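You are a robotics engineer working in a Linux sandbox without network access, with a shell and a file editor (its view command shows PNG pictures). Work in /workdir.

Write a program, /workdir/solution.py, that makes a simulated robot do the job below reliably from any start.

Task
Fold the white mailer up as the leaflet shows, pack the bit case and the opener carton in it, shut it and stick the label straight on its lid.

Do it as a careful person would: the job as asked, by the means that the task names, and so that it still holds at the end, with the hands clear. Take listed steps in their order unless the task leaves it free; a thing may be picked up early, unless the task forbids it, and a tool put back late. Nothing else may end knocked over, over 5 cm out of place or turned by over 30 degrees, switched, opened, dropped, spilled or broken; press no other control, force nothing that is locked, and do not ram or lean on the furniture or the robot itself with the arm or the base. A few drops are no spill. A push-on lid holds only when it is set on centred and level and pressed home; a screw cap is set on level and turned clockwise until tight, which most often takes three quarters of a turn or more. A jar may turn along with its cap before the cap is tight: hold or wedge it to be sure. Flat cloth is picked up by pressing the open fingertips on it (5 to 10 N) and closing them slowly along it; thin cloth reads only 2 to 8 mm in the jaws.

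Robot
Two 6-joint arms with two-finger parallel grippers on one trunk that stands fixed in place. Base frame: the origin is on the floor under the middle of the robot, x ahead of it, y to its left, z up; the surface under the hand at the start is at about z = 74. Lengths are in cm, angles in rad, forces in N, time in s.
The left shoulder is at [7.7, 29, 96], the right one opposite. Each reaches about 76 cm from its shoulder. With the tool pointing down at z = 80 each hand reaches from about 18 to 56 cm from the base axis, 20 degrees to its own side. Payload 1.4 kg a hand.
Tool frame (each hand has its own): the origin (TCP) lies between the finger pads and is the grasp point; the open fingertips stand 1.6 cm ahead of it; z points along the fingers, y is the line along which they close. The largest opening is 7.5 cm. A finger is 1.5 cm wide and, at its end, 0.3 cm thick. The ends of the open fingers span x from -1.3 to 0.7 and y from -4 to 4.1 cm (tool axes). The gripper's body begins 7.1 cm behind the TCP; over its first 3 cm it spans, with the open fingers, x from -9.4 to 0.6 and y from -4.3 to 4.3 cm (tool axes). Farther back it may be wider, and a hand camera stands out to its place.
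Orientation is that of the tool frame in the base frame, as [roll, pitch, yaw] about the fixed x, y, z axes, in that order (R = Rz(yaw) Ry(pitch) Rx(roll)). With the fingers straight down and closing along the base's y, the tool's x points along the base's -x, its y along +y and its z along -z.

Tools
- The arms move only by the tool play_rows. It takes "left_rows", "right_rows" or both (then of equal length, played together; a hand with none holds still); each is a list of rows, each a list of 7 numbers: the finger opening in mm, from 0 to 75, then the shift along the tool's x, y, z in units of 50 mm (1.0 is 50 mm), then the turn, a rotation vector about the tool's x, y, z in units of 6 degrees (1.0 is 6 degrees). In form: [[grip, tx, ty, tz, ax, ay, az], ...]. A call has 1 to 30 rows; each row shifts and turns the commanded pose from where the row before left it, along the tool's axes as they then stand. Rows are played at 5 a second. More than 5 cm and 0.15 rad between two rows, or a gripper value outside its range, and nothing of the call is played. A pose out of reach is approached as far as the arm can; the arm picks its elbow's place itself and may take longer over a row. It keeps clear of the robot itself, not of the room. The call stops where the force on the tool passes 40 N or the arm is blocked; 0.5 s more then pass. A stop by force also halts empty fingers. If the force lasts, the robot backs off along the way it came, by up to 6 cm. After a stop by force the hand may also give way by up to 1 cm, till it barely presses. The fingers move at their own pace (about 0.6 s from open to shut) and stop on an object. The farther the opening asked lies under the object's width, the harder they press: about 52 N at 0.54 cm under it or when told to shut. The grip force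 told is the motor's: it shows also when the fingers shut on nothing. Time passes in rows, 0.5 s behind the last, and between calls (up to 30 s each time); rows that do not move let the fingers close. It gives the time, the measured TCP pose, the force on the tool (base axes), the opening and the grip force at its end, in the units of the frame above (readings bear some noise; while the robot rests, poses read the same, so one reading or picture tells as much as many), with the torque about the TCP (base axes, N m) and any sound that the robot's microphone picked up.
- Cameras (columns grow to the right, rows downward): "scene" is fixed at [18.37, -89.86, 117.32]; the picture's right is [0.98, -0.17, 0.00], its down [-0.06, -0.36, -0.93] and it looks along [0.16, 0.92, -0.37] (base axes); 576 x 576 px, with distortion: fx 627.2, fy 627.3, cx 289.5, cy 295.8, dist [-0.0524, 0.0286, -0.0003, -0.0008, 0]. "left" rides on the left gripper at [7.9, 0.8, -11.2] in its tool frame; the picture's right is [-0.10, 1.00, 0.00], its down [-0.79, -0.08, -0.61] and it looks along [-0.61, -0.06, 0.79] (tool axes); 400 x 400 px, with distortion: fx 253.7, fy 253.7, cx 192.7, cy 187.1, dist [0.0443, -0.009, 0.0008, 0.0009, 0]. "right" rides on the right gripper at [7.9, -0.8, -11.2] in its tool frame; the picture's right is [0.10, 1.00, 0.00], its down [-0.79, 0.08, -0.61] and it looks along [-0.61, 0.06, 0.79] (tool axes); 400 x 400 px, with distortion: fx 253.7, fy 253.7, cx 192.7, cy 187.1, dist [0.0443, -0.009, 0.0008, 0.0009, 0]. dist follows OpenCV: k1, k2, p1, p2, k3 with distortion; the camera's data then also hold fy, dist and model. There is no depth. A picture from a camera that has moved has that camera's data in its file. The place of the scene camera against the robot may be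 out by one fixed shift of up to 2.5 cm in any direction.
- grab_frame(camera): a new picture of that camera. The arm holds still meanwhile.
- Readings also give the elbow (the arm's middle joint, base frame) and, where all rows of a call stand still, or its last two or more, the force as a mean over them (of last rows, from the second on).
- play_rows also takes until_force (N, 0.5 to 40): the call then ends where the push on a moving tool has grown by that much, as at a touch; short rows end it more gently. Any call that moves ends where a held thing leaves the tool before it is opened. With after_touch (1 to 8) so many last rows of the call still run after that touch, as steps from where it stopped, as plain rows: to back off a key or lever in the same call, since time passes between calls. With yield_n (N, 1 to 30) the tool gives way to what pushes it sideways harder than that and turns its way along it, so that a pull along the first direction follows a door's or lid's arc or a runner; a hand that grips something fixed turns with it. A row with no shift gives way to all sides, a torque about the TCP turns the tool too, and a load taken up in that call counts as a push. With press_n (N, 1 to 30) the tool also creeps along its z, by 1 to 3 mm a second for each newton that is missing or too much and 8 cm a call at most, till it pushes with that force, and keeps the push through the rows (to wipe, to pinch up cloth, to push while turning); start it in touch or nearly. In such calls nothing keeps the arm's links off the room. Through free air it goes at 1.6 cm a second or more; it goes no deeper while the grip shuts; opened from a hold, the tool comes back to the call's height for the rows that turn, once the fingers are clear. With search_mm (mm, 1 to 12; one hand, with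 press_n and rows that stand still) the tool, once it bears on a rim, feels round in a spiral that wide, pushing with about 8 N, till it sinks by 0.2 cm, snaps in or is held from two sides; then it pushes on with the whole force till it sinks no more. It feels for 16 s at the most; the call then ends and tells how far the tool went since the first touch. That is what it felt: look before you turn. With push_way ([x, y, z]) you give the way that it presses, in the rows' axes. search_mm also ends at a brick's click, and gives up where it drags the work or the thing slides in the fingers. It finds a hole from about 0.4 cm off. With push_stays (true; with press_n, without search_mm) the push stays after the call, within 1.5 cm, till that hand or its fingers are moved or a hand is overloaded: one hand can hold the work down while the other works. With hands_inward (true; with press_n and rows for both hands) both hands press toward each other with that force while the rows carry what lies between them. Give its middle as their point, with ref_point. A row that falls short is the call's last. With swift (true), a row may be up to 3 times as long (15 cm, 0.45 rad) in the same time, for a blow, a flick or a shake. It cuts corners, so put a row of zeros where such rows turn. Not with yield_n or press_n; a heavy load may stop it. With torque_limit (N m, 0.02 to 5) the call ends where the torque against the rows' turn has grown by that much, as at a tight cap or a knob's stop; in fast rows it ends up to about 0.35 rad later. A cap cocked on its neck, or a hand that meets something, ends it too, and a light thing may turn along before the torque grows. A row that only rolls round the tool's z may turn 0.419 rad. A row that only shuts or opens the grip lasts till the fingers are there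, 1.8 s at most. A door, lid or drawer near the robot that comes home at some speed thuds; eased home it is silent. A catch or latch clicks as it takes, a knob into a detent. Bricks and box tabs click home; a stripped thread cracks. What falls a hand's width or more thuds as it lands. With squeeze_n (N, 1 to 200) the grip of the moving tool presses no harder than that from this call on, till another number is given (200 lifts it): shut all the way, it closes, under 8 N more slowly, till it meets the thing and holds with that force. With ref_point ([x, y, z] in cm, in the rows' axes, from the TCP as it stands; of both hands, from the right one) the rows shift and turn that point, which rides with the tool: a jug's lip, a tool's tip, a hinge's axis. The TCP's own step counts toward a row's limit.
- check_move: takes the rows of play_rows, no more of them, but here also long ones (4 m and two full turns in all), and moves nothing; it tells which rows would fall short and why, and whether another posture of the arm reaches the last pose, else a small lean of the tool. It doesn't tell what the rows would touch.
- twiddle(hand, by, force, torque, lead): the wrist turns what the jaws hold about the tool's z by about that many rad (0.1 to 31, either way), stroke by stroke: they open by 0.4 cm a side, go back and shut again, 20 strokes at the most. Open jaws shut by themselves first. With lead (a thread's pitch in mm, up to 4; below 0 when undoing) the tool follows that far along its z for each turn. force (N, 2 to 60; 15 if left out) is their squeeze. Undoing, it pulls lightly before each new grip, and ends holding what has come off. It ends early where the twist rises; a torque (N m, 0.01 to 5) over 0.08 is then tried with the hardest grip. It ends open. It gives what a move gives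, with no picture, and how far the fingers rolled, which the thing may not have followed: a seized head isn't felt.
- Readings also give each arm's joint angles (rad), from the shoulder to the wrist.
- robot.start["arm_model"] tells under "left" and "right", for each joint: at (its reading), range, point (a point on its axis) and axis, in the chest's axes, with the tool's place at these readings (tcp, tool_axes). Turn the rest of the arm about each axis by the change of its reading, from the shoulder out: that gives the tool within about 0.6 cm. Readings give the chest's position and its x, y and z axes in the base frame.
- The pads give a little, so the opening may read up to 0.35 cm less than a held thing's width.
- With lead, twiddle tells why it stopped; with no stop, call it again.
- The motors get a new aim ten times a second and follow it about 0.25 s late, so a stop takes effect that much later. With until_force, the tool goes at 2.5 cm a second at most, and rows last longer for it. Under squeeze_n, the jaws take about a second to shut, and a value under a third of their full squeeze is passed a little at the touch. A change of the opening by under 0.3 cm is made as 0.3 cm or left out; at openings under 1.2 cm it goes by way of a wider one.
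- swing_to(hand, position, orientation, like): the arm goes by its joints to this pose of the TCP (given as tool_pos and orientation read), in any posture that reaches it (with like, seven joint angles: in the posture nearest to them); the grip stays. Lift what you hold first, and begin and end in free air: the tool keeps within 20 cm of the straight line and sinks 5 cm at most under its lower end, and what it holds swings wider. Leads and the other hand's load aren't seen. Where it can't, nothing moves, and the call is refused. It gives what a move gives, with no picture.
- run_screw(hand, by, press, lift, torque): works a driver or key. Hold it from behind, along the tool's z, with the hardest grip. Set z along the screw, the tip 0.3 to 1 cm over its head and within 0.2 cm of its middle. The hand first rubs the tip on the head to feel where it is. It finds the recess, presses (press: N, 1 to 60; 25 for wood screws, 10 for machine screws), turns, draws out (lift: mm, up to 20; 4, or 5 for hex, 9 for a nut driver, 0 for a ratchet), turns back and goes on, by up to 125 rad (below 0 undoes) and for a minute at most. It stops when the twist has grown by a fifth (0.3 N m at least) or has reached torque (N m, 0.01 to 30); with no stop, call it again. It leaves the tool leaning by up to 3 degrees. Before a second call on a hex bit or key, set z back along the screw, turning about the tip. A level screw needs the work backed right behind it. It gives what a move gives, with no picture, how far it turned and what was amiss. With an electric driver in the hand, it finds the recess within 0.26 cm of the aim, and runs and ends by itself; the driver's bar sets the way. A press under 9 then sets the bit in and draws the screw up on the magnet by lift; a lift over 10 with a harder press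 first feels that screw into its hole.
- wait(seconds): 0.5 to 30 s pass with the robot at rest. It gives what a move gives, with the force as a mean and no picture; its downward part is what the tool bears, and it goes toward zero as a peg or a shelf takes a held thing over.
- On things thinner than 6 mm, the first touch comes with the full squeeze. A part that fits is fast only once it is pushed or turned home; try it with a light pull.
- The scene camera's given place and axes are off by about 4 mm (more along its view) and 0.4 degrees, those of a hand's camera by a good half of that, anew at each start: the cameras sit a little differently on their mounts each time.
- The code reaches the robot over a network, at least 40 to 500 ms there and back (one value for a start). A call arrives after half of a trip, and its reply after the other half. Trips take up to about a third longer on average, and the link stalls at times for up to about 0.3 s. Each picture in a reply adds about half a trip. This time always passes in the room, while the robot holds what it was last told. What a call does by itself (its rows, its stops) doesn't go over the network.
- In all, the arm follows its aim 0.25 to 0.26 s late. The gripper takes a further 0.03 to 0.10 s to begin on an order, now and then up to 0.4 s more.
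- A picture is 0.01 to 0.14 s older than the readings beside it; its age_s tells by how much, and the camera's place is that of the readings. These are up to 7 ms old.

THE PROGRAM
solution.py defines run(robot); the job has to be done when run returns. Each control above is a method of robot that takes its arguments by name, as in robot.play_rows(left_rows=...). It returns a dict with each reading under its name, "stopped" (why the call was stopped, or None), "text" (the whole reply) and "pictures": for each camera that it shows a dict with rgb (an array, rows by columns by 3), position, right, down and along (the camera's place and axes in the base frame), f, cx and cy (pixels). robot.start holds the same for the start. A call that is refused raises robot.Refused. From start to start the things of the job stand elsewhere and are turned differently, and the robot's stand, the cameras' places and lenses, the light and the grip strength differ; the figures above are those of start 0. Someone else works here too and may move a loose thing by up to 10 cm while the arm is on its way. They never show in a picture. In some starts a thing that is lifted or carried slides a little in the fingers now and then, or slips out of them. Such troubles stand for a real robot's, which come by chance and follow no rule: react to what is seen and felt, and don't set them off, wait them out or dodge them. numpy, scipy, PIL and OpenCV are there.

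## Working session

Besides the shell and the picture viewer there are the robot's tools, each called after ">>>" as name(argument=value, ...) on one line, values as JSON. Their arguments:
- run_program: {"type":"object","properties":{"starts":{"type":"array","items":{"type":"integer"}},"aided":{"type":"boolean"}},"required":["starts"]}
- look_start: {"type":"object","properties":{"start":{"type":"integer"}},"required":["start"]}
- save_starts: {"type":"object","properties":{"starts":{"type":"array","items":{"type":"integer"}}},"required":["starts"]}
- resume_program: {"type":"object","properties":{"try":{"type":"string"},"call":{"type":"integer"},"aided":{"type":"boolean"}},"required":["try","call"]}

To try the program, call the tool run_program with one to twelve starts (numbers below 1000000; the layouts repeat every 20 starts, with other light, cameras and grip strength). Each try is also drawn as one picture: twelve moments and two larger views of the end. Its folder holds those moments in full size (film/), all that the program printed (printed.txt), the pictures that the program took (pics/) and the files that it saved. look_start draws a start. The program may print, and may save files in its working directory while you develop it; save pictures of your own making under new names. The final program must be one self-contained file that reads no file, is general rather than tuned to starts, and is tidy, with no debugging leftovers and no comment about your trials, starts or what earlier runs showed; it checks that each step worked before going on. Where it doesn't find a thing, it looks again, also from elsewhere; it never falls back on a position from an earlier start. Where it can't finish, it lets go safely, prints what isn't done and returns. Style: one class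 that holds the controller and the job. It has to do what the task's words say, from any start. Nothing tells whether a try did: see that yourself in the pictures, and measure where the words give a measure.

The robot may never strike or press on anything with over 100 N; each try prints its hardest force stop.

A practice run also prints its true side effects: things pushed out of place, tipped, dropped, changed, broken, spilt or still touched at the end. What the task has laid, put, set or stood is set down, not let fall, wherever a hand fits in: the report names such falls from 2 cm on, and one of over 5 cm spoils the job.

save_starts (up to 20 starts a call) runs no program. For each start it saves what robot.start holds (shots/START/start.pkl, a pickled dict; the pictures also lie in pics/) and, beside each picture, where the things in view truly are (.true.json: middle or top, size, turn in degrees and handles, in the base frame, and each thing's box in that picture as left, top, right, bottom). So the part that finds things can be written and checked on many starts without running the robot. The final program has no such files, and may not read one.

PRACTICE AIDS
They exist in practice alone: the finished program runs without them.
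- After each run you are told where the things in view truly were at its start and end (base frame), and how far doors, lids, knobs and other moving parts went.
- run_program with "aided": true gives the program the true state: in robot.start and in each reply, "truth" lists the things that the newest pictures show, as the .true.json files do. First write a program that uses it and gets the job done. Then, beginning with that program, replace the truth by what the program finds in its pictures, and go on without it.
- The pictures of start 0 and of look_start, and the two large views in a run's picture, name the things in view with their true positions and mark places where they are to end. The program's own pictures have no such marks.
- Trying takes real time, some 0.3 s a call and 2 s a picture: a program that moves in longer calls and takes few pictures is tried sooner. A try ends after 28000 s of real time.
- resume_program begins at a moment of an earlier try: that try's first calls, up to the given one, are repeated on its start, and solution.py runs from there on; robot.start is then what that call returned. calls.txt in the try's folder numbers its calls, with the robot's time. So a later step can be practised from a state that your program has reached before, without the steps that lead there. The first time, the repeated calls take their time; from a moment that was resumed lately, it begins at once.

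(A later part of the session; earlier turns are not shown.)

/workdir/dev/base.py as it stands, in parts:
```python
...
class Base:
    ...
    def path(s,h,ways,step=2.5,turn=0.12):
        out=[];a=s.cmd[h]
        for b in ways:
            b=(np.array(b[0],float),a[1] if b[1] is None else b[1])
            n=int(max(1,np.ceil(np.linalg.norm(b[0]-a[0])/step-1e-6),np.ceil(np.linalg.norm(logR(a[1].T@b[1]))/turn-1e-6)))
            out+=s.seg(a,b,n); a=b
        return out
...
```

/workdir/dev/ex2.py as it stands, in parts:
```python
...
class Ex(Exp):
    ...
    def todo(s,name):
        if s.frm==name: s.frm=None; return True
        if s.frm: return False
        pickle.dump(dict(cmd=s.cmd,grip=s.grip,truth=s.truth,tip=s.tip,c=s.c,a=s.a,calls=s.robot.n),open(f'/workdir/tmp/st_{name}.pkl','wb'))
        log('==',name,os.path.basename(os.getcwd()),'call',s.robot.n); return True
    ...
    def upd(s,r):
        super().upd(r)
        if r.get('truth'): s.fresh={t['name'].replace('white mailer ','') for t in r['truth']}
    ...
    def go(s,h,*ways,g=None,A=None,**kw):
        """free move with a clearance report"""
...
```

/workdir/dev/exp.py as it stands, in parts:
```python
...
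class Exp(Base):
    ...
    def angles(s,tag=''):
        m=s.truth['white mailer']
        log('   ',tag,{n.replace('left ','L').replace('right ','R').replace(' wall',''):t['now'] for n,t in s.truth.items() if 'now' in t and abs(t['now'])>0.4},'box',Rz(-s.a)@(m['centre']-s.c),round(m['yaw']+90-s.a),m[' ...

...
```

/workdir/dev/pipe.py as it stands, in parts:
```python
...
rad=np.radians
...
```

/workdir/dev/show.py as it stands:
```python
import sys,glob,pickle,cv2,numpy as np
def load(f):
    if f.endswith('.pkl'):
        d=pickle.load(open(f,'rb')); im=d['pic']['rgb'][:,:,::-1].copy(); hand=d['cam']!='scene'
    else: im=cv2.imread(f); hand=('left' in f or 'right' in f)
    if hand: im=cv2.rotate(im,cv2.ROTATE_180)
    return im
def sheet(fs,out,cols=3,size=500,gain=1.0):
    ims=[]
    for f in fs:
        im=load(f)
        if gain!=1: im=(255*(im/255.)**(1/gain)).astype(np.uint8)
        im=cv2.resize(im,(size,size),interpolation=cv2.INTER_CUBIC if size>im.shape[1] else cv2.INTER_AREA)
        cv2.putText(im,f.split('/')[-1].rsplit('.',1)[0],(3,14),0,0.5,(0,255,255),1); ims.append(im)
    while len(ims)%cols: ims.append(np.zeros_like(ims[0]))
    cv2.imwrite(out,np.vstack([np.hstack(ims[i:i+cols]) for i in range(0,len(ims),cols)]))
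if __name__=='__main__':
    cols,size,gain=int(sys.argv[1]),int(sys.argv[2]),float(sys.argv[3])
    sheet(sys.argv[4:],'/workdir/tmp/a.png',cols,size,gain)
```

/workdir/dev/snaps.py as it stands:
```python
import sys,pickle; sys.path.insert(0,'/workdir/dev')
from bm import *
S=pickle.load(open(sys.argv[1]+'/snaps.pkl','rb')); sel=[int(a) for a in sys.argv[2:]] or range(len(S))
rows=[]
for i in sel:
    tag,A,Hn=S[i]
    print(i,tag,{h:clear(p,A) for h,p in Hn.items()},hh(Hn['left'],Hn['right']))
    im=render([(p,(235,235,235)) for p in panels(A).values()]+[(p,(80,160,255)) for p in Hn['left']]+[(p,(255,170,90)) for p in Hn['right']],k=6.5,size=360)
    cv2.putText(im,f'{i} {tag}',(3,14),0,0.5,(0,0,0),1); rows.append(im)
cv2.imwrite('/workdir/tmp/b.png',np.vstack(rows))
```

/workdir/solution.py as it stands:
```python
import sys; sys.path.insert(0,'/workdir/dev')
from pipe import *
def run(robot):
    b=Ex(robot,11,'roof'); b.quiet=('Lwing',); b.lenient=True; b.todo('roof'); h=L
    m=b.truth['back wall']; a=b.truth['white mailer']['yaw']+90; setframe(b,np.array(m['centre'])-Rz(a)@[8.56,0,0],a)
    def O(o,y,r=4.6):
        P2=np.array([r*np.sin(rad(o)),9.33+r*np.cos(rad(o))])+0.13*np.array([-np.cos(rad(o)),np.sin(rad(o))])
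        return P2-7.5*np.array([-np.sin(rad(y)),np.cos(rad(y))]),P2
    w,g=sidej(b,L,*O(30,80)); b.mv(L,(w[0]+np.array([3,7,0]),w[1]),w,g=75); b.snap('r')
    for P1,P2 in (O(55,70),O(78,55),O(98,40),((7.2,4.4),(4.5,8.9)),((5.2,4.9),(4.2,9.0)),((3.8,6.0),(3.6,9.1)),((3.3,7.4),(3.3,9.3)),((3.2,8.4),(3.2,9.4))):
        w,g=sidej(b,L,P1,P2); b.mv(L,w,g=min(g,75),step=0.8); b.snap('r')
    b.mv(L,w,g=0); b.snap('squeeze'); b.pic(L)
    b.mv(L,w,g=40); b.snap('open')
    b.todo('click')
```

```bash
cd /workdir; for r in 049 050 051; do echo "#### $r"; tail -n +4 runs/${r}_start11/solution.py; cat runs/${r}_start11/log.txt | cut -c1-170; done
```

```text
#### 049
    b=Ex(robot,11,'half'); b.quiet=('Lwing',); b.lenient=True; b.todo('half'); h=L
    def J(P1,P2,step=0.5):
        w,g=b.jaws(h,P1,P2,pitch=25,X=-1.5); b.mv(h,w,g=g,step=step); b.snap('r')
    F=lambda *a:flapp(b,h,*a,g=65)
    b.upd(b.robot.wait(seconds=3))
    J((4.6,4.4),(11,3.7)); J((4.5,7),(11.7,6),1); J((6.5,12),(13.5,10),1.5); b.pic('scene')
    b.mv(R,wallp(R,80,12),wallp(R,93,15),step=1); b.snap('front')
    Q=lambda a,Y=6.5,**k:lidq(b,L,a,12.5,Y,55,**k)
    b.go(L,([5,20,15],ori(-45,35,0)),Q(68,16,side=0),g=45)
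    b.mv(L,Q(68,side=0),step=1.5); b.snap('round')
    for a in (85,99): b.mv(L,Q(a),step=1); b.snap(f'lid {a}')
    b.mv(L,Q(84,side=0),step=1); b.snap('slack')
    b.mv(L,Q(84,17,side=0),step=1.5); b.snap('out'); b.pic('scene')
    b.todo('tapped')
[147.2] left tip [-1.16  7.52  4.2 ] err [ 0.34 -0.28  0.15] [-1. -0.  0.] F [ 3. -3. -1.] 6.42
    r front=66 back=66 Lfear=87 Lbear=87 Louter=85 Ltop=46 Linner=74 | box [0.1 0.  0.1] 0 0
[148.7] left tip [-1.39  8.13  6.5 ] err [0.11 0.03 0.  ] [ 0. -0.  1.] F [-3.  2. -1.] 7.31
    r front=66 back=66 Lfear=79 Lbear=79 Louter=68 Ltop=31 Linner=51 | box [0.1 0.  0.2] 0 0
[150.2] left tip [-1.16 10.01 10.86] err [ 0.34  0.01 -0.14] [-0. -0.  1.] F [ 2. -1. -1.] 7.31
    r front=66 back=66 Lfear=70 Lbear=70 Louter=52 Ltop=31 Linner=51 | box [0.1 0.  0.1] 0 0
[152.5] right tip [-5.08 -4.51  3.18] err [ 0.16 -0.01 -0.15] [ 0. -1.  0.] F [-3. -3. 18.] 0.23
    front front=92 back=66 Lfear=88 Lbear=66 Louter=46 Ltop=31 Linner=51 | box [0.3  0.21 0.1 ] 0 0
!!! reach left -0.16723082773630238 [ -0.55  64.52  43.54  97.59  34.2  -91.66]
[156.6] left cmd [48.38 19.13 87.03] err [-0.41  0.32  0.1 ] rot [ 1.8 -0.9  2.9] F [-6.4, -2.0, 0.6] open 4.51 ['left hand out of reach, approached as far as the arm can
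[156.6] left tip [ 9.73 16.33 11.79] err [0. 0. 0.] [0. 0. 0.] F [-6. -2.  1.] 4.51
[158.7] left tip [10.09  6.41 11.82] err [ 0.01 -0.09  0.1 ] [ 0. -0. -0.] F [2. 0. 1.] 4.51
    round front=92 back=66 Lfear=88? Lbear=66 Louter=46? Ltop=31? Linner=51 | box [0.3  0.21 0.1 ] 0 0
[160.7] left tip [ 4.39  6.43 12.87] err [ 0.14 -0.07  0.09] [-0. -1. -0.] F [ 6. -1. -1.] 4.51
    lid 85 front=92 back=85 Lfear=88? Lbear=81 Louter=46? Ltop=31 Linner=51 | box [0.3  0.21 0.2 ] 0 0
[162.2] left tip [ 2.39  6.67 12.41] err [1.17 0.17 0.29] [-0. -2.  1.] F [ 8.  1. -1.] 4.55
    lid 99 front=93 back=91 lid=5 tuck=-2 Lfear=88 Lbear=87 Louter=46? Ltop=31 Linner=51 | box [-0.01  0.4   0.2 ] 2 0
[164.2] left tip [ 6.74  6.37 12.64] err [ 0.03 -0.13  0.08] [ 0. -0.  0.] F [-6. -1. -1.] 4.51
    slack front=92 back=78 Lfear=88? Lbear=73 Louter=46? Ltop=31? Linner=51 | box [-0.01  0.4   0.1 ] 2 0
[166.3] left tip [ 6.82 16.74 12.84] err [ 0.11 -0.26  0.28] [-0.  0. -0.] F [-4. -1. -0.] 4.51
    out front=92 back=78 Lfear=88 Lbear=73 Louter=46? Ltop=31 Linner=51 | box [-0.01  0.4   0.1 ] 2 0
== tapped 049_start11 call 78
#### 050
    b=Ex(robot,11,'tapped'); b.quiet=('Lwing',); b.lenient=True; b.todo('tapped'); h=L
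    setframe(b,b.truth['white mailer']['centre'],1)
    def J(P1,P2,step=0.5):
        w,g=b.jaws(h,P1,P2,pitch=25,X=-0.5); b.mv(h,w,g=g,step=step); b.snap('r')
    F=lambda *a:flapp(b,h,*a,g=65,X=-0.5)
    b.go(h,([3,21,14],ori(-40,30,-10)),F(15,9.5,18,-20),g=65)
    b.mv(h,F(12,9,18,-20),step=1.2); b.snap('b')
    b.mv(h,F(10,9.3,22,-15),F(7.5,9.4,25,-20),step=1.2); b.snap('c')
    b.mv(h,F(5.8,8.3,25,-22),F(4.8,6.7,25,-22),step=1.2); b.snap('d')
    J((4.6,5.5),(10.2,4.3)); J((5.0,4.4),(10.0,3.7)); J((5.6,3.8),(10.0,3.4)); J((6.4,3.2),(10.0,3.0)); J((7.2,3.0),(10.0,2.8)); J((7.9,3.0),(9.9,2.8)); J((8.4,3.0),(9.7,2.8))
    b.pic(L); b.todo('click')
[170.5] left tip [-0.2  18.14  8.47] err [-0.05 -0.22  0.02] [-1. -0. -1.] F [ 0. -1.  1.] 6.51
[171.8] left tip [-0.22 15.38  8.25] err [-0.07  0.03  0.31] [-0.  0. -0.] F [-4. -0.  1.] 6.51
    b front=92 back=78 Lfear=88 Lbear=73 Louter=43 Ltop=31 Linner=51 | box [0.  0.  0.1] 0 0
[173.7] left tip [ 0.09 11.02  8.49] err [0.13 0.16 0.09] [1. 0. 0.] F [ 3. -1. -0.] 6.51
    c front=92 back=74 Lfear=88 Lbear=78 Louter=59 Ltop=32 Linner=54 | box [0.  0.  0.1] 0 0
[175.2] left tip [0.19 8.07 5.8 ] err [ 0.18 -0.05  0.2 ] [ 0.  0. -0.] F [-1.  1.  2.] 6.51
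    d front=92 back=72 Lfear=89 Lbear=83 Louter=73 Ltop=41 Linner=66 | box [0.  0.  0.1] 0 0
[176.6] left tip [-0.04  7.28  5.24] err [ 0.46 -0.12  0.34] [-0. -1. -0.] F [-3.  4.  4.] 5.7
    r front=92 back=72 Lfear=89 Lbear=92 Louter=80 Ltop=33 Linner=79 | box [0.  0.  0.1] 0 0
[177.7] left tip [0.02 6.98 4.76] err [ 0.52 -0.52  0.71] [-1. -1. -0.] F [-4.  2. 11.] 5.08
    r front=92 back=74 Lfear=89 Lbear=106 Louter=88 Ltop=20 Linner=93 | box [0.  0.  0.1] 0 0
[179.3] left tip [0.   6.99 4.56] err [ 0.5  -0.81  0.96] [-2. -1. -0.] F [-6.  5. 20.] 4.67
    r front=92 back=74 Lfear=91 Lbear=106 Louter=90 Ltop=8 Linner=107 | box [0.  0.  0.1] 0 0
[180.5] left tip [-0.05  7.27  4.23] err [ 0.45 -0.93  1.13] [-3. -0. -0.] F [-7.  4. 26.] 4.37
    r front=92 back=74 Lfear=92 Lbear=101 Louter=90 Ltop=-2 Linner=119 | box [0.  0.  0.1] 0 0
[181.4] left tip [0.01 7.71 4.07] err [ 0.51 -0.89  1.17] [-2. -1.  1.] F [-10.   5.  36.] 3.84
    r front=92 back=74 Lfear=91 Lbear=97 Louter=90 Ltop=-5 Linner=124 | box [0.  0.  0.1] 0 0
[183.0] left tip [0.12 8.39 3.59] err [ 0.62 -0.51  0.69] [-1. -1.  0.] F [-2.  0. 14.] 2.16
    r front=92 back=74 Lfear=90 Lbear=90 Louter=90 Ltop=30 Linner=122 | box [0.  0.  0.1] -1 0
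[184.5] left tip [0.11 8.61 3.59] err [ 0.61 -0.44  0.69] [-1. -1.  0.] F [-3.  1. 17.] 1.63
    r front=92 back=74 Lfear=90 Lbear=90 Louter=90 Ltop=38 Linner=123 | box [0.  0.  0.1] -1 0
== click 050_start11 call 90
#### 051
    b=Ex(robot,11,'click'); b.quiet=('Lwing',); b.lenient=True; b.todo('click'); h=L
    def J(P1,P2,step=0.5,**kw):
        w,g=b.jaws(h,P1,P2,pitch=25,X=-0.1); b.mv(h,w,g=kw.pop('g',g),step=step,**kw); b.snap('r'); log('   grip',b.r['left_finger_force'])
    J((7.7,3.2),(9.5,3.2),g=0,squeeze_n=14)
    b.mv(R,wallp(R,90,0),g=40); b.snap('let go')
    Q=lambda a,Y=6.5,**k:lidq(b,R,a,8.5,Y,62,**k)
    b.go(R,wallp(R,90,r=8,Y=8),([-4,-17,12],ori(90,55,0)),Q(76,16,side=0),g=45)
    b.mv(R,Q(76,side=0),step=1.5); b.snap('round')
    for a in (82,89,95): b.mv(R,Q(a),step=1); b.snap(f'lid {a}')
    J((8.2,3.0),(9.5,3.0),g=0,squeeze_n=30)
    J((8.4,2.6),(9.5,2.6),g=0,squeeze_n=200)
    b.todo('ratchet')
[185.9] left tip [0.09 8.35 3.55] err [ 0.19 -0.25  0.35] [-1. -0.  0.] F [-3.  5.  5.] 1.82
    r front=92 back=75 Lfear=90 Lbear=90 Louter=90 Ltop=39 Linner=121 | box [0.  0.  0.1] -1 0
   grip 17.7
[187.3] right tip [-5.46 -4.69  3.11] err [-0.06 -0.19 -0.22] [-0.  1. -0.] F [ 0. -0. -2.] 4.05
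    let go front=79 back=75 Lfear=90 Lbear=90 Louter=90 Ltop=40 Linner=120 | box [ 0.1 -0.   0.1] 0 0
[190.6] right tip [  7.12 -16.19   8.44] err [-0.33 -0.19  0.06] [-1.  1.  0.] F [-6.  1.  1.] 4.55
[192.8] right tip [ 7.84 -6.77  8.41] err [ 0.39 -0.27  0.03] [ 0. -1. -0.] F [ 5. -5.  1.] 4.55
    round front=79 back=77 Lfear=90 Lbear=90 Louter=90 Ltop=40 Linner=122 | box [0.2 0.1 0.1] 0 0
[194.3] right tip [ 4.97 -6.55  8.85] err [ 0.62 -0.05 -0.01] [ 0. -1. -0.] F [ 6. -3. -1.] 4.55
    lid 82 front=79 back=77 lid=7 Lfear=90 Lbear=90 Louter=90 Ltop=40 Linner=122 Rwing=20 | box [0.2 0.1 0.2] 0 0
[195.9] right tip [ 4.19 -6.65  8.58] err [ 0.89 -0.15 -0.09] [ 0. -2. -1.] F [ 5. -3.  1.] 4.55
    lid 89 front=79 back=78 lid=11 Lfear=90 Lbear=90 Louter=90 Ltop=42 Linner=123 Rwing=20 | box [-0.2  0.2  0.1] -2 0
[197.0] right tip [ 3.56 -6.7   8.38] err [ 1.14 -0.2  -0.02] [-0. -2. -1.] F [ 5. -4.  1.] 4.58
    lid 95 front=79 back=78 lid=15 Lfear=90 Lbear=90 Louter=90 Ltop=44 Linner=123 Rwing=20 | box [-0.5   0.21  0.1 ] -3 0
[198.0] left tip [0.06 9.   3.36] err [0.16 0.15 0.36] [ 1. -0. -0.] F [-1.  1. 12.] 1.2
    r front=79 back=78 lid=15 Lfear=90 Lbear=90 Louter=90 Ltop=49 Linner=124 Rwing=20 | box [-0.4   0.21  0.1 ] -3 0
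   grip 24.9
[198.9] left tip [0.08 9.23 3.25] err [0.18 0.28 0.65] [ 1. -0. -1.] F [-3.  2. 15.] 0.85
    r front=79 back=79 lid=15 Lfear=90 Lbear=90 Louter=90 Ltop=54 Linner=124 Rwing=20 | box [-0.4   0.21  0.1 ] -3 0
   grip 54.6
== ratchet 051_start11 call 99
```

```bash
cd /workdir; grep -l "wait(" runs/*/solution.py | tr '\n' ' '; echo; grep -o "wait(seconds=[0-9a-z.]*)" runs/*/solution.py | sort | uniq -c | head -40; grep -nE "(front|back)(=|': )1[3-9][0-9]" runs/*/log.txt | cut -c1-190 | head -50
```

```text
runs/012_start11/solution.py runs/026_start11/solution.py runs/038_start11/solution.py runs/049_start11/solution.py 
      1 runs/012_start11/solution.py:wait(seconds=20)
      1 runs/026_start11/solution.py:wait(seconds=1.5)
      1 runs/038_start11/solution.py:wait(seconds=30)
      1 runs/049_start11/solution.py:wait(seconds=3)
runs/029_start11/log.txt:10:    top front=66 back=130 lid=4 Lwing=15 Rbear=-6 Rwing=-7 | box [-1.41 -0.35  0.2 ] 4 0
runs/037_start11/log.txt:18:    cmd 150 front=139 back=38 Lfear=-6 Rfear=-6 | box [0.  0.  0.1] 0 0
runs/038_start11/log.txt:6:    cmd 145 front=135 back=38 | box [0.  0.  0.1] 0 0
runs/038_start11/log.txt:10:    cmd 145 front=134 back=38 | box [0.  0.  0.1] 0 0
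runs/038_start11/log.txt:11:    wait 5 front=134 back=38 | box [0.  0.  0.1] 0 0
runs/038_start11/log.txt:15:    cmd 145 front=135 back=38 | box [ 0.1 -0.   0.1] 0 0
runs/038_start11/log.txt:16:    wait 30 front=135 back=38 Lfear=-2 Rfear=-2 | box [ 0.1 -0.   0.1] 0 0
runs/038_start11/log.txt:20:    cmd 145 front=135 back=38 | box [ 0.1 -0.   0.1] 0 0
runs/038_start11/log.txt:21:    wait 60 front=135 back=38 | box [0.1 0.1 0.1] 0 0
runs/038_start11/log.txt:22:    wait 60 front=135 back=38 | box [0.2  0.09 0.1 ] 0 0
runs/038_start11/log.txt:26:    cmd 145 front=134 back=38 | box [0.2  0.09 0.1 ] 0 0
runs/041_start11/log.txt:20:    142 back=137 lid=6 Lbear=-2 Lwing=16 | box [-0.01 -0.2   0.2 ] 0 0
runs/041_start11/log.txt:21:    held back=138 lid=5 Lbear=-2? Lwing=16 | box [-0.11 -0.19  0.1 ] 0 0
```

```bash
cd /workdir; for r in 037 038; do echo "#### $r"; tail -n +3 runs/${r}_start11/solution.py; cat runs/${r}_start11/log.txt | cut -c1-170; done; sed -n 14,30p runs/041_start11/log.txt | cut -c1-170
```

```text
#### 037
rad=np.radians
def run(robot):
    b=Ex(robot,11,'back'); L,R=H; b.show=('front',); b.quiet=('Lwing','Rwing','Rbear')
    if b.todo('back'):
        b.go(L,([-10.5,8,11],ori(-90,30,15)))
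        o=ori(60,30,0)
        b.go(R,([3,-10,12],o),([3.5,-5,2],o),g=0); b.mv(R,([3.8,-5,0.4],o),([3.8,-5,0.4],o,[0,0,-26]),step=0.7)
        o=ori(-90,30,15)
        arc=lambda a,r=4.6:([-5.4-r*np.cos(rad(a))-0.5*np.sin(rad(a)),6,0.13+r*np.sin(rad(a))-0.5*np.cos(rad(a))],o)
        b.go(L,([-10.5,5,9],o),arc(40),g=0)
        for top in (135,135,135,150,165,178):
            b.mv(L,*[arc(a) for a in np.linspace(50,top,10)],step=1.5); b.angles(f'cmd {top}')
            b.mv(L,*[arc(a) for a in np.linspace(top,45,6)],step=2.5); b.angles('   rel')
[88.1] left tip [-10.18   7.91  10.54] err [ 0.32 -0.09 -0.46] [ 0. -0. -1.] F [ 2. -2. -2.] 4.03
[92.0] right tip [ 3.32 -5.3   2.15] err [-0.18 -0.3   0.15] [0. 0. 0.] F [ 0. -1.  2.] 0.0
[94.6] right tip [ 3.11 -5.42 -0.21] err [-0.69 -0.42 -0.61] [-1.  1. -0.] F [-2. -2. 27.] 0.0
[96.5] left tip [-9.24  6.    2.67] err [ 0.01 -0.   -0.03] [-0. -0.  0.] F [-1. -1.  3.] 0.0
[99.2] left tip [-3.23  5.9   3.45] err [-0.73 -0.1  -0.29] [-0.  2. -0.] F [-5.  2.  3.] 0.0
    cmd 135 front=124 back=38 | box [0.  0.  0.1] 0 0
[101.2] left tip [-8.83  5.98  2.84] err [ 0.18 -0.02 -0.19] [-0.  0. -1.] F [-0. -1.  2.] 0.0
       rel front=68 back=38 | box [0.  0.  0.1] 0 0
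[103.9] left tip [-3.31  5.92  3.41] err [-0.81 -0.08 -0.33] [-0.  2. -0.] F [-6.  2.  2.] 0.0
    cmd 135 front=123 back=38 | box [0.  0.  0.1] 0 0
[105.9] left tip [-9.    5.78  3.12] err [ 0.01 -0.22  0.09] [-0.  0. -1.] F [1. 1. 3.] 0.0
       rel front=69 back=38 | box [0.  0.  0.1] 0 0
[108.6] left tip [-3.38  5.97  3.41] err [-0.88 -0.03 -0.33] [-0.  2. -0.] F [-6.  2.  3.] 0.0
    cmd 135 front=122 back=38 | box [0.  0.  0.1] 0 0
[110.6] left tip [-9.02  5.8   3.02] err [-0.02 -0.2  -0.01] [-0.  0. -1.] F [1. 1. 3.] 0.0
       rel front=70 back=38 | box [0.  0.  0.1] 0 0
[113.3] left tip [-2.52  5.89  2.64] err [-0.86 -0.11 -0.22] [-1.  2. -0.] F [-7.  4. 13.] 0.0
    cmd 150 front=139 back=38 Lfear=-6 Rfear=-6 | box [0.  0.  0.1] 0 0
[115.3] left tip [-8.88  5.81  2.92] err [ 0.12 -0.19 -0.1 ] [-0.  0. -1.] F [0. 1. 2.] 0.0
       rel front=75 back=38 | box [0.  0.  0.1] 0 0
[118.3] left cmd [33.17  7.08 77.23] err [-1.   -0.34  0.64] rot [-1.2  2.4  0.2] F [-1.3, 1.0, 7.5] open 0.0 ['stopped in row 10 (left hand): the force on the tool passe
[118.3] left tip [-2.15  5.66  2.4 ] err [0. 0. 0.] [0. 0. 0.] F [-1.  1.  8.] 0.0
#### 038
rad=np.radians
def run(robot):
    b=Ex(robot,11,'back'); L,R=H; b.show=('front',); b.quiet=('Lwing','Rwing','Rbear')
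    if b.todo('back'):
        b.go(L,([-10.5,8,11],ori(-90,30,15)))
        o=ori(60,30,0)
        b.go(R,([3,-10,12],o),([3.5,-5,2],o),g=0); b.mv(R,([3.8,-5,0.4],o),([3.8,-5,0.4],o,[0,0,-26]),step=0.7)
        o=ori(-90,30,15)
        arc=lambda a,r=4.6:([-5.4-r*np.cos(rad(a))-0.5*np.sin(rad(a)),6,0.13+r*np.sin(rad(a))-0.5*np.cos(rad(a))],o)
        b.go(L,([-10.5,5,9],o),arc(40),g=0)
        for top,w in ((145,0),(145,5),(145,30),(145,60),(145,0)):
            b.mv(L,*[arc(a) for a in np.linspace(50,top,10)],step=1.5); b.angles(f'cmd {top}')
            for i in range(0,w,30): b.upd(b.robot.wait(seconds=min(w,30))); b.angles(f'wait {w}')
            b.mv(L,*[arc(a) for a in np.linspace(top,45,6)],step=2.5); b.angles('   rel')
        b.upd(b.robot.wait(seconds=30)); b.angles('later')
[88.0] left tip [-10.11   7.93  10.5 ] err [ 0.39 -0.07 -0.5 ] [-0. -0. -1.] F [ 1. -3. -0.] 4.03
[92.0] right tip [ 3.2  -5.29  2.15] err [-0.3  -0.29  0.15] [-0.  0.  1.] F [-0. -1.  2.] 0.0
[94.5] right tip [ 3.22 -5.48 -0.25] err [-0.58 -0.48 -0.65] [-1.  1. -0.] F [-3. -2. 27.] 0.0
[96.4] left tip [-9.28  5.99  2.69] err [-0.03 -0.01 -0.01] [-0. -0.  0.] F [-1. -1.  3.] 0.0
[99.2] left tip [-2.71  5.92  2.91] err [-0.8  -0.08 -0.27] [-0.  2. -0.] F [-7.  2.  5.] 0.0
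    cmd 145 front=135 back=38 | box [0.  0.  0.1] 0 0
[101.1] left tip [-8.86  6.05  2.89] err [ 0.15  0.05 -0.14] [-0.  0. -1.] F [0. 0. 2.] 0.0
       rel front=71 back=38 | box [0.  0.  0.1] 0 0
[103.9] left tip [-2.77  5.96  2.98] err [-0.86 -0.04 -0.2 ] [-0.  2. -0.] F [-6.  2.  4.] 0.0
    cmd 145 front=134 back=38 | box [0.  0.  0.1] 0 0
    wait 5 front=134 back=38 | box [0.  0.  0.1] 0 0
[111.5] left tip [-9.04  5.91  3.16] err [-0.03 -0.09  0.13] [-0.  0. -1.] F [0. 0. 3.] 0.0
       rel front=79 back=38 | box [0.  0.  0.1] 0 0
[114.3] left tip [-2.61  6.12  3.01] err [-0.7   0.12 -0.17] [-0.  1. -0.] F [-5.  2.  5.] 0.0
    cmd 145 front=135 back=38 | box [ 0.1 -0.   0.1] 0 0
    wait 30 front=135 back=38 Lfear=-2 Rfear=-2 | box [ 0.1 -0.   0.1] 0 0
[146.9] left tip [-9.01  5.91  3.13] err [-0.   -0.09  0.1 ] [-0.  0. -1.] F [-0. -1.  2.] 0.0
       rel front=80 back=38 | box [ 0.1 -0.   0.1] 0 0
[149.7] left tip [-2.6   6.09  3.01] err [-0.68  0.09 -0.17] [-0.  2. -0.] F [-4.  1.  3.] 0.0
    cmd 145 front=135 back=38 | box [ 0.1 -0.   0.1] 0 0
    wait 60 front=135 back=38 | box [0.1 0.1 0.1] 0 0
    wait 60 front=135 back=38 | box [0.2  0.09 0.1 ] 0 0
[213.1] left tip [-8.91  6.01  3.01] err [ 0.1   0.01 -0.02] [-0.  0. -1.] F [1. 1. 3.] 0.0
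       rel front=80 back=38 | box [0.2  0.09 0.1 ] 0 0
[215.9] left tip [-2.58  6.04  2.99] err [-0.66  0.04 -0.19] [-0.  2. -0.] F [-5.  1.  4.] 0.0
    cmd 145 front=134 back=38 | box [0.2  0.09 0.1 ] 0 0
[217.8] left tip [-9.    6.08  3.07] err [0.01 0.08 0.04] [-0.  0. -1.] F [ 1. -0.  2.] 0.0
       rel front=80 back=38 | box [0.2  0.09 0.1 ] 0 0
    later front=80 back=38 | box [0.2  0.09 0.1 ] 0 0
[45.0] right tip [ -3.94 -25.77  15.62] err [ 0.06  0.23 -0.38] [ 0. -1.  0.] F [ 1.  1. -1.] 4.99
    left back=79 lid=10 Lwing=16 | box [0.11 0.19 0.1 ] 0 0
== E 041_start11 call 18
[47.1] left tip [-1.7   5.98 12.12] err [-0.1  -0.02 -0.14] [ 0. -0.  0.] F [ 4. -1.  2.] 0.21
    120 back=117 lid=3 Lwing=16 | box [-0.  -0.1  0.1] 0 0
[48.9] left tip [-5.69  5.86  8.97] err [-0.06 -0.14  0.22] [ 0. -0. -0.] F [ 1. -2.  5.] 0.21
    142 back=137 lid=6 Lbear=-2 Lwing=16 | box [-0.01 -0.2   0.2 ] 0 0
    held back=138 lid=5 Lbear=-2? Lwing=16 | box [-0.11 -0.19  0.1 ] 0 0
[60.4] left tip [ 7.58  5.86 13.9 ] err [ 0.23 -0.14 -0.09] [-0. -1.  0.] F [-6.  0.  5.] 0.21
    82 back=80 lid=2 Lbear=-2? Lwing=16 | box [ 0.09 -0.3   0.2 ] 0 0
== T 041_start11 call 23
!!! reach left -0.12007420431486926 [ 16.11  65.65  28.08  94.89  52.48 -66.84]
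[61.9] left cmd [48.01 10.67 88.74] err [-0.17 -0.36  0.37] rot [-0.7 -1.8  0.5] F [-5.5, 0.3, 3.6] open 0.21 ['left hand out of reach, approached as far as the arm can: 
[61.9] left tip [10.1  5.8 13.4] err [0. 0. 0.] [0. 0. 0.] F [-5.  1.  4.] 0.21
```

```bash
cd /workdir; grep -h "^== " runs/*/log.txt | tr '\n' ';'; ls runs/037_start11; head -5 runs/037_start11/calls.txt; python3 -c "
import pickle,glob
for f in sorted(glob.glob('tmp/st_*.pkl')): print(f,pickle.load(open(f,'rb'))['calls'])"; cat dev/base.py; cat last.sh sheet.sh crop.sh
```

```text
== wing 015_start11 call 0;== lid 015_start11 call 9;== end 015_start11 call 29;== wing 018_start11 call 0;== lid 018_start11 call 9;== end 018_start11 call 29;== front 019_start11 call 23;== back 020_start11 call 41;== back2 022_start11 call 71;== tip 026_start11 call 21;== front 027_start11 call 29;== back 028_start11 call 41;== ears 029_start11 call 52;== side 030_start11 call 61;== roll 030_start11 call 72;== side 031_start11 call 61;== roll 031_start11 call 72;== side 032_start11 call 61;== roll 032_start11 call 73;== scoop 033_start11 call 67;== roll 033_start11 call 76;== scoop 034_start11 call 68;== roll 034_start11 call 77;== rside 035_start11 call 91;== noear 039_start11 call 14;== noear 040_start11 call 14;== E 041_start11 call 18;== T 041_start11 call 23;== D 042_start11 call 30;== ears 043_start11 call 39;== scoop 044_start11 call 48;== roll 045_start11 call 62;== half 047_start11 call 65;== half 048_start11 call 65;== ratchet 048_start11 call 74;== tapped 049_start11 call 78;== click 050_start11 call 90;== ratchet 051_start11 call 99;== both 052_start11 call 60;== roof 053_start11 call 94;== roof 054_start11 call 94;== click 054_start11 call 105;== click 055_start11 call 106;calls.pkl
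calls.txt
film
film.png
log.txt
pics
printed.txt
solution.py
1 2.3 s play_rows
2 7.9 s play_rows
3 9.6 s play_rows
4 11.5 s play_rows
5 13.1 s play_rows
tmp/st_D.pkl 30
tmp/st_E.pkl 18
tmp/st_T.pkl 23
tmp/st_back.pkl 41
tmp/st_back2.pkl 71
tmp/st_both.pkl 60
tmp/st_click.pkl 106
tmp/st_ears.pkl 39
tmp/st_end.pkl 29
tmp/st_front.pkl 29
tmp/st_half.pkl 65
tmp/st_lid.pkl 9
tmp/st_noear.pkl 14
tmp/st_ratchet.pkl 99
tmp/st_roll.pkl 62
tmp/st_roof.pkl 94
tmp/st_rside.pkl 91
tmp/st_scoop.pkl 48
tmp/st_side.pkl 61
tmp/st_tapped.pkl 78
tmp/st_tip.pkl 21
tmp/st_wing.pkl 0
import numpy as np, time, pickle, json, cv2
from kin import *
np.set_printoptions(suppress=True,precision=2,linewidth=200)
H=('left','right')
def pose(r,h):
    return np.array(r[h+'_tool_pos'],float), Rot.from_euler('xyz',r[h+'_orientation']).as_matrix()
def ori(yaw=0,pitch=0,roll=0):
    """fingers down; yaw about vertical, pitch>0 fingers point towards local +x, roll>0 towards local +y"""
    return Rz(yaw)@Ry(-pitch)@Rx(roll)@DOWN
class Base:
    def __init__(s,robot):
        s.robot=robot; s.r=robot.start
        s.cmd={h:pose(s.r,h) for h in H}
        s.grip={h:75. for h in H}
        st=pickle.load(open('/workdir/shots/0/start.pkl','rb'))
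        s.arm={h:Arm(st['arm_model'][h]) for h in H}
        s.truth={}; s.upd(s.r); s.n=0; s.log=[]
    def upd(s,r):
        for t in r.get('truth') or []: s.truth[t['name'].replace('white mailer ','')]=t
    def q(s,h): return np.array(s.r[h+'_joint angles'])[IDX]
    def seg(s,a,b,n):
        w=logR(a[1].T@b[1])
        return [(a[0]+(b[0]-a[0])*i/n,a[1]@rv(w*i/n)) for i in range(1,n+1)]
    def path(s,h,ways,step=2.5,turn=0.12):
        out=[];a=s.cmd[h]
        for b in ways:
            b=(np.array(b[0],float),a[1] if b[1] is None else b[1])
            n=int(max(1,np.ceil(np.linalg.norm(b[0]-a[0])/step-1e-6),np.ceil(np.linalg.norm(logR(a[1].T@b[1]))/turn-1e-6)))
            out+=s.seg(a,b,n); a=b
        return out
    def play(s,paths,grips={},quiet=False,**kw):
        n=max(len(p) for p in paths.values())
        paths={h:list(p)+[p[-1]]*(n-len(p)) for h,p in paths.items()}
        for h,g in grips.items():
            if g is not None: s.grip[h]=g
        for k in range(0,n,30):
            args={}
            for h,p in paths.items():
                a=s.cmd[h];rows=[]
                for b in p[k:k+30]:
                    rows.append([float(s.grip[h]),*map(float,a[1].T@(b[0]-a[0])/5),*map(float,np.degrees(logR(a[1].T@b[1]))/6)]); a=b
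                args[h+'_rows']=rows; s.cmd[h]=a
            s.r=s.robot.play_rows(**args,**kw); s.upd(s.r)
            odd=[l for l in s.r['text'].split('\n') if not l.startswith(('left_','right_','chest','clock')) and 'joints allow' not in l]
            odd=[l[:110] for l in odd if not l.startswith('stops so far') and 'changed by as much' not in l]
            s.log.append((dict(s.cmd),{k:v for k,v in s.r.items() if k not in('pictures','text')})); pickle.dump(s.log,open('calls.pkl','wb'))
            for h in paths:
                p,R=pose(s.r,h)
                if not quiet or odd: print(f"[{s.r['clock']:.1f}] {h} cmd",s.cmd[h][0],'err',p-s.cmd[h][0],'rot',np.degrees(logR(R@s.cmd[h][1].T)).round(1),'F',s.r[h+'_contact_force'],'open',s.r[h+'_opening'],odd or '')
            if s.r['stopped'] or any('out of reach' in l for l in odd):
                for h in paths: s.cmd[h]=pose(s.r,h)
                return False
        return True
    def go(s,h,p,R=None,g=None,step=2.5,**kw):
        return s.play({h:s.path(h,[(p,R)],step)},{h:g},**kw)
    def rel(s,h,d,**kw): return s.go(h,s.cmd[h][0]+np.array(d,float),**kw)
    def pic(s,c,name=None):
        g=s.robot.grab_frame(camera=c); s.upd(g); P=g['pictures'][c]
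        s.n+=1
        pickle.dump(dict(pic=P,cam=c,r={k:v for k,v in s.r.items() if k!='pictures'},truth=s.truth,cmd=s.cmd),open(f'p{s.n:02d}_{name or c}.pkl','wb'))
        return P
    def frame(s):
        m=s.truth['white mailer']; c=np.array(m['centre']); c[2]=74.
        a=m['yaw']+90
        a=(a+90)%180-90
        return c,a
    def angles(s):
        print('   angles',{n:t['now'] for n,t in s.truth.items() if 'now' in t and abs(t['now'])>0.4},s.truth['white mailer']['centre'],s.truth['white mailer']['yaw'],s.truth['white mailer']['tilt'])
#!/bin/bash
ls -d /workdir/runs/* | sort | tail -1
#!/bin/bash
# sheet.sh [snap indices]
cd /workdir; d=$(./last.sh); python3 dev/show.py 5 360 1.3 $d/p*.pkl
if [ $# -gt 0 ]; then python3 dev/snaps.py $d "$@" | sed 's/np.float64//g'; python3 -c "
import cv2,numpy as np
a=cv2.imread('tmp/a.png');b=cv2.imread('tmp/b.png');w=max(a.shape[1],b.shape[1])
cv2.imwrite('tmp/a.png',np.vstack([cv2.copyMakeBorder(i,0,0,0,w-i.shape[1],0) for i in (a,b)]))"; fi
#!/bin/bash
# crop.sh y0 y1 x0 x1 zoom cols
cd /workdir; python3 - <<EOT
import pickle,glob,cv2,numpy as np
ims=[cv2.resize(cv2.rotate(pickle.load(open(f,'rb'))['pic']['rgb'][:,:,::-1].copy(),cv2.ROTATE_180)[$1:$2,$3:$4],None,fx=$5,fy=$5,interpolation=cv2.INTER_CUBIC) for f in sorted(glob.glob('$(./last.sh)/p[0-9]*.pkl'))]
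ims=[(255*(i/255.)**0.65).astype(np.uint8) for i in ims]
while len(ims)%$6: ims.append(0*ims[0])
cv2.imwrite('tmp/a.png',np.vstack([np.hstack(ims[i:i+$6]) for i in range(0,len(ims),$6)]))
EOT
```

```bash
cd /workdir; cat > solution.py <<'E'
import sys; sys.path.insert(0,'/workdir/dev')
from pipe import *
def run(robot):
    b=Ex(robot,11,'back'); b.show=('front',); b.quiet=('Lwing','Rwing','Rbear'); b.lenient=True
    b.todo('back')
    b.go(L,([-10.5,8,11],ori(-90,30,15)))
    o=ori(60,30,0)
    b.go(R,([3,-10,12],o),([3.5,-5,2],o),g=0); b.mv(R,([3.8,-5,0.4],o),([3.8,-5,0.4],o,[0,0,-26]),step=0.7)
    o=ori(-90,30,15)
    def arc(a,r=5.0,N=0): return ([-5.4-r*np.cos(rad(a))-0.5*np.sin(rad(a)),6,0.13+r*np.sin(rad(a))-0.5*np.cos(rad(a))],o,N*np.array([0.3,0,-0.95]))
    b.go(L,([-10.5,5,9],o),arc(40)[:2],g=0)
    for top,N in ((142,10),(145,18),(148,24),(152,28)):
        b.mv(L,*[arc(a) for a in np.linspace(50,138,9)],arc(top,N=N),step=1.5); b.angles(f'cmd {top} {N}')
        b.upd(b.robot.wait(seconds=6)); b.angles('wait')
        b.mv(L,*[arc(a) for a in np.linspace(138,55,8)],step=2.5); b.angles('   rel')
E
```

```text
(no output)
```

>>> resume_program(try="028_start11", call=41, aided=true)

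```text
start 11: the program ran to its end; ended at 149 s after 16 calls; force stops 0; side effects: swap box is still touched; picture: runs/056_start11/film.png
truly, at the start (base frame, cm): white mailer middle [37.8, 2.7, 74.1], turned -87.0 degrees; bit case middle [37.4, 34.9, 74.9], turned -164.0 degrees; white mailer inside top [38.2, 2.7, 74.3], turned -87.0 degrees; opener carton middle [54.1, 35.6, 74.9], turned -175.0 degrees; label middle [50.2, -30.5, 81.5], turned -74.0 degrees; white mailer left inner wall middle [36.9, 22.1, 74.1], turned to 0.0 degrees (shut 90.0, open 0.0); white mailer left wall top middle [37.0, 18.6, 74.1], turned to 0.0 degrees (shut 90.0, open 0.0); white mailer left outer wall middle [37.2, 15.1, 74.1], turned to -0.0 degrees (shut 90.0, open 0.0); white mailer left front ear middle [28.8, 13.6, 74.1], turned to -0.0 degrees (shut 90.0, open 0.0); white mailer left back ear middle [45.6, 14.4, 74.1], turned to 0.0 degrees (shut 90.0, open 0.0); white mailer left lid wing middle [54.2, 14.0, 74.1], turned to 0.0 degrees (shut 90.0, open 0.0); white mailer front wall middle [29.3, 2.3, 74.1], turned to 0.0 degrees (shut 90.0, open 0.0); white mailer back wall middle [46.3, 3.1, 74.1], turned to -0.0 degrees (shut 90.0, open 0.0); label feeder middle [54.3, -29.3, 77.7], turned -74.0 degrees; white mailer right inner wall middle [38.7, -16.7, 74.1], turned to 0.0 degrees (shut 90.0, open 0.0); white mailer lid middle [54.7, 3.5, 74.1], turned to -0.0 degrees (shut 90.0, open 0.0)
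truly, at the end (base frame, cm): white mailer middle [35.1, 0.2, 74.1], turned -88.0 degrees; bit case middle [37.4, 34.9, 74.9], turned -164.0 degrees; white mailer inside top [35.5, 0.2, 74.3], turned -88.0 degrees; opener carton middle [54.1, 35.6, 74.9], turned -175.0 degrees; label middle [50.2, -30.5, 81.5], turned -74.0 degrees; white mailer left front ear middle [28.3, 11.1, 77.2], turned to -25.8 degrees (shut 90.0, open 0.0); white mailer right back ear middle [43.3, -10.9, 76.0], turned to 0.0 degrees (shut 90.0, open 0.0); white mailer right outer wall middle [35.6, -12.3, 74.2], turned to 0.0 degrees (shut 90.0, open 0.0); white mailer back wall middle [43.0, 0.5, 76.1], turned to 37.9 degrees (shut 90.0, open 0.0); white mailer front wall middle [29.7, 0.0, 77.3], turned to 90.7 degrees (shut 90.0, open 0.0); white mailer right wall top middle [35.7, -15.8, 74.2], turned to -0.0 degrees (shut 90.0, open 0.0); white mailer right front ear middle [29.1, -11.2, 77.2], turned to -25.8 degrees (shut 90.0, open 0.0); white mailer left outer wall middle [34.6, 12.7, 74.2], turned to 0.0 degrees (shut 90.0, open 0.0); white mailer right lid wing middle [50.0, -9.8, 81.3], turned to 0.1 degrees (shut 90.0, open 0.0); white mailer right inner wall middle [35.8, -19.2, 74.2], turned to -0.0 degrees (shut 90.0, open 0.0); white mailer lid middle [49.6, 0.7, 81.2], turned to 0.1 degrees (shut 90.0, open 0.0)
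truly, parts that move: white mailer left inner wall turns from 90 (shut) to 0 (open) degrees: 0 at the start, 0 to 0 on the way, -0 at the end; white mailer left wall top turns from 90 (shut) to 0 (open) degrees: 0 at the start, 0 to 0 on the way, -0 at the end; white mailer left outer wall turns from 90 (shut) to 0 (open) degrees: -0 at the start, -0 to 0.2 on the way, 0 at the end; white mailer left front ear turns from 90 (shut) to 0 (open) degrees: -0 at the start, -49.2 to -0 on the way, -25.8 at the end; white mailer left back ear turns from 90 (shut) to 0 (open) degrees: 0 at the start, 0 to 0 on the way, 0 at the end; white mailer left lid wing turns from 90 (shut) to 0 (open) degrees: 0 at the start, 0 to 38.9 on the way, 16.1 at the end; white mailer front wall turns from 90 (shut) to 0 (open) degrees: 0 at the start, 0 to 152.3 on the way, 90.7 at the end; white mailer back wall turns from 90 (shut) to 0 (open) degrees: -0 at the start, -0 to 79.7 on the way, 37.9 at the end
```

```bash
cd /workdir; cat $(./last.sh)/log.txt | cut -c1-190
```

```text
[88.0] left tip [-10.09   7.93  10.54] err [ 0.41 -0.07 -0.46] [ 0. -0. -1.] F [ 1. -4. -0.] 4.03
[92.0] right tip [ 3.22 -5.33  2.1 ] err [-0.28 -0.33  0.1 ] [-0.  0.  0.] F [-3. -3.  1.] 0.0
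[94.5] right tip [ 3.19 -5.42 -0.26] err [-0.61 -0.42 -0.66] [-1.  1. -0.] F [-3. -2. 28.] 0.0
[96.3] left tip [-9.63  5.95  2.86] err [-0.08 -0.05 -0.1 ] [-0. -0.  0.] F [-3.  1.  1.] 0.0
[99.2] left tip [-2.35  6.08  3.14] err [-0.58  0.08 -0.46] [-0.  2. -0.] F [-5. -2.  7.] 0.0
    cmd 142 10 front=136 back=38 Lfear=-2 Rfear=-2 | box [0.  0.  0.1] 0 0
    wait front=136 back=38 Lfear=-3 Rfear=-3 | box [0.  0.  0.1] 0 0
[108.5] left tip [-8.62  5.96  3.92] err [ 0.06 -0.04 -0.02] [-0.  0. -1.] F [ 1. -0.  1.] 0.0
       rel front=80 back=38 | box [0.  0.  0.1] 0 0
[111.8] left tip [-2.02  6.18  2.92] err [-0.42  0.18 -0.48] [0. 1. 0.] F [-5. -1. 10.] 0.0
    cmd 145 18 front=140 back=38 Lfear=-10 Rfear=-10 | box [0.  0.  0.1] 0 0
    wait front=141 back=38 Lfear=-13 Rfear=-13 | box [ 0.1 -0.   0.1] 0 0
[121.5] left tip [-8.72  6.14  3.9 ] err [-0.04  0.14 -0.04] [-0.  0. -1.] F [ 2. -1. -0.] 0.0
       rel front=84 back=38 | box [ 0.1 -0.   0.1] 0 0
[125.0] left tip [-1.69  6.39  2.73] err [-0.27  0.39 -0.48] [-0.  1.  0.] F [-6. -2. 14.] 0.0
    cmd 148 24 front=144 back=38 Lfear=-18 Rfear=-18 | box [ 0.1 -0.   0.1] 0 0
    wait front=146 back=38 Lfear=-25 Rfear=-25 | box [ 0.1 -0.   0.1] 0 0
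[134.9] left tip [-8.74  5.84  4.02] err [-0.06 -0.16  0.08] [-1.  0. -1.] F [1. 1. 2.] 0.0
       rel front=87 back=38 Lfear=-11 Rfear=-11 | box [0.1 0.1 0.1] 0 0
[138.8] left tip [-1.45  6.45  2.28] err [-0.23  0.45 -0.64] [0. 1. 1.] F [-9.  1. 16.] 0.0
    cmd 152 28 front=150 back=38 Lfear=-36 Rfear=-36 | box [0.1 0.1 0.1] 0 0
    wait front=152 back=38 Lfear=-49 Rfear=-49 | box [0.1 0.1 0.1] 0 0
[148.8] left tip [-8.65  6.05  4.02] err [0.03 0.05 0.08] [-0.  0. -1.] F [2. 0. 1.] 0.0
       rel front=91 back=38 Lfear=-26 Rfear=-26 | box [0.1 0.1 0.1] 0 0
```

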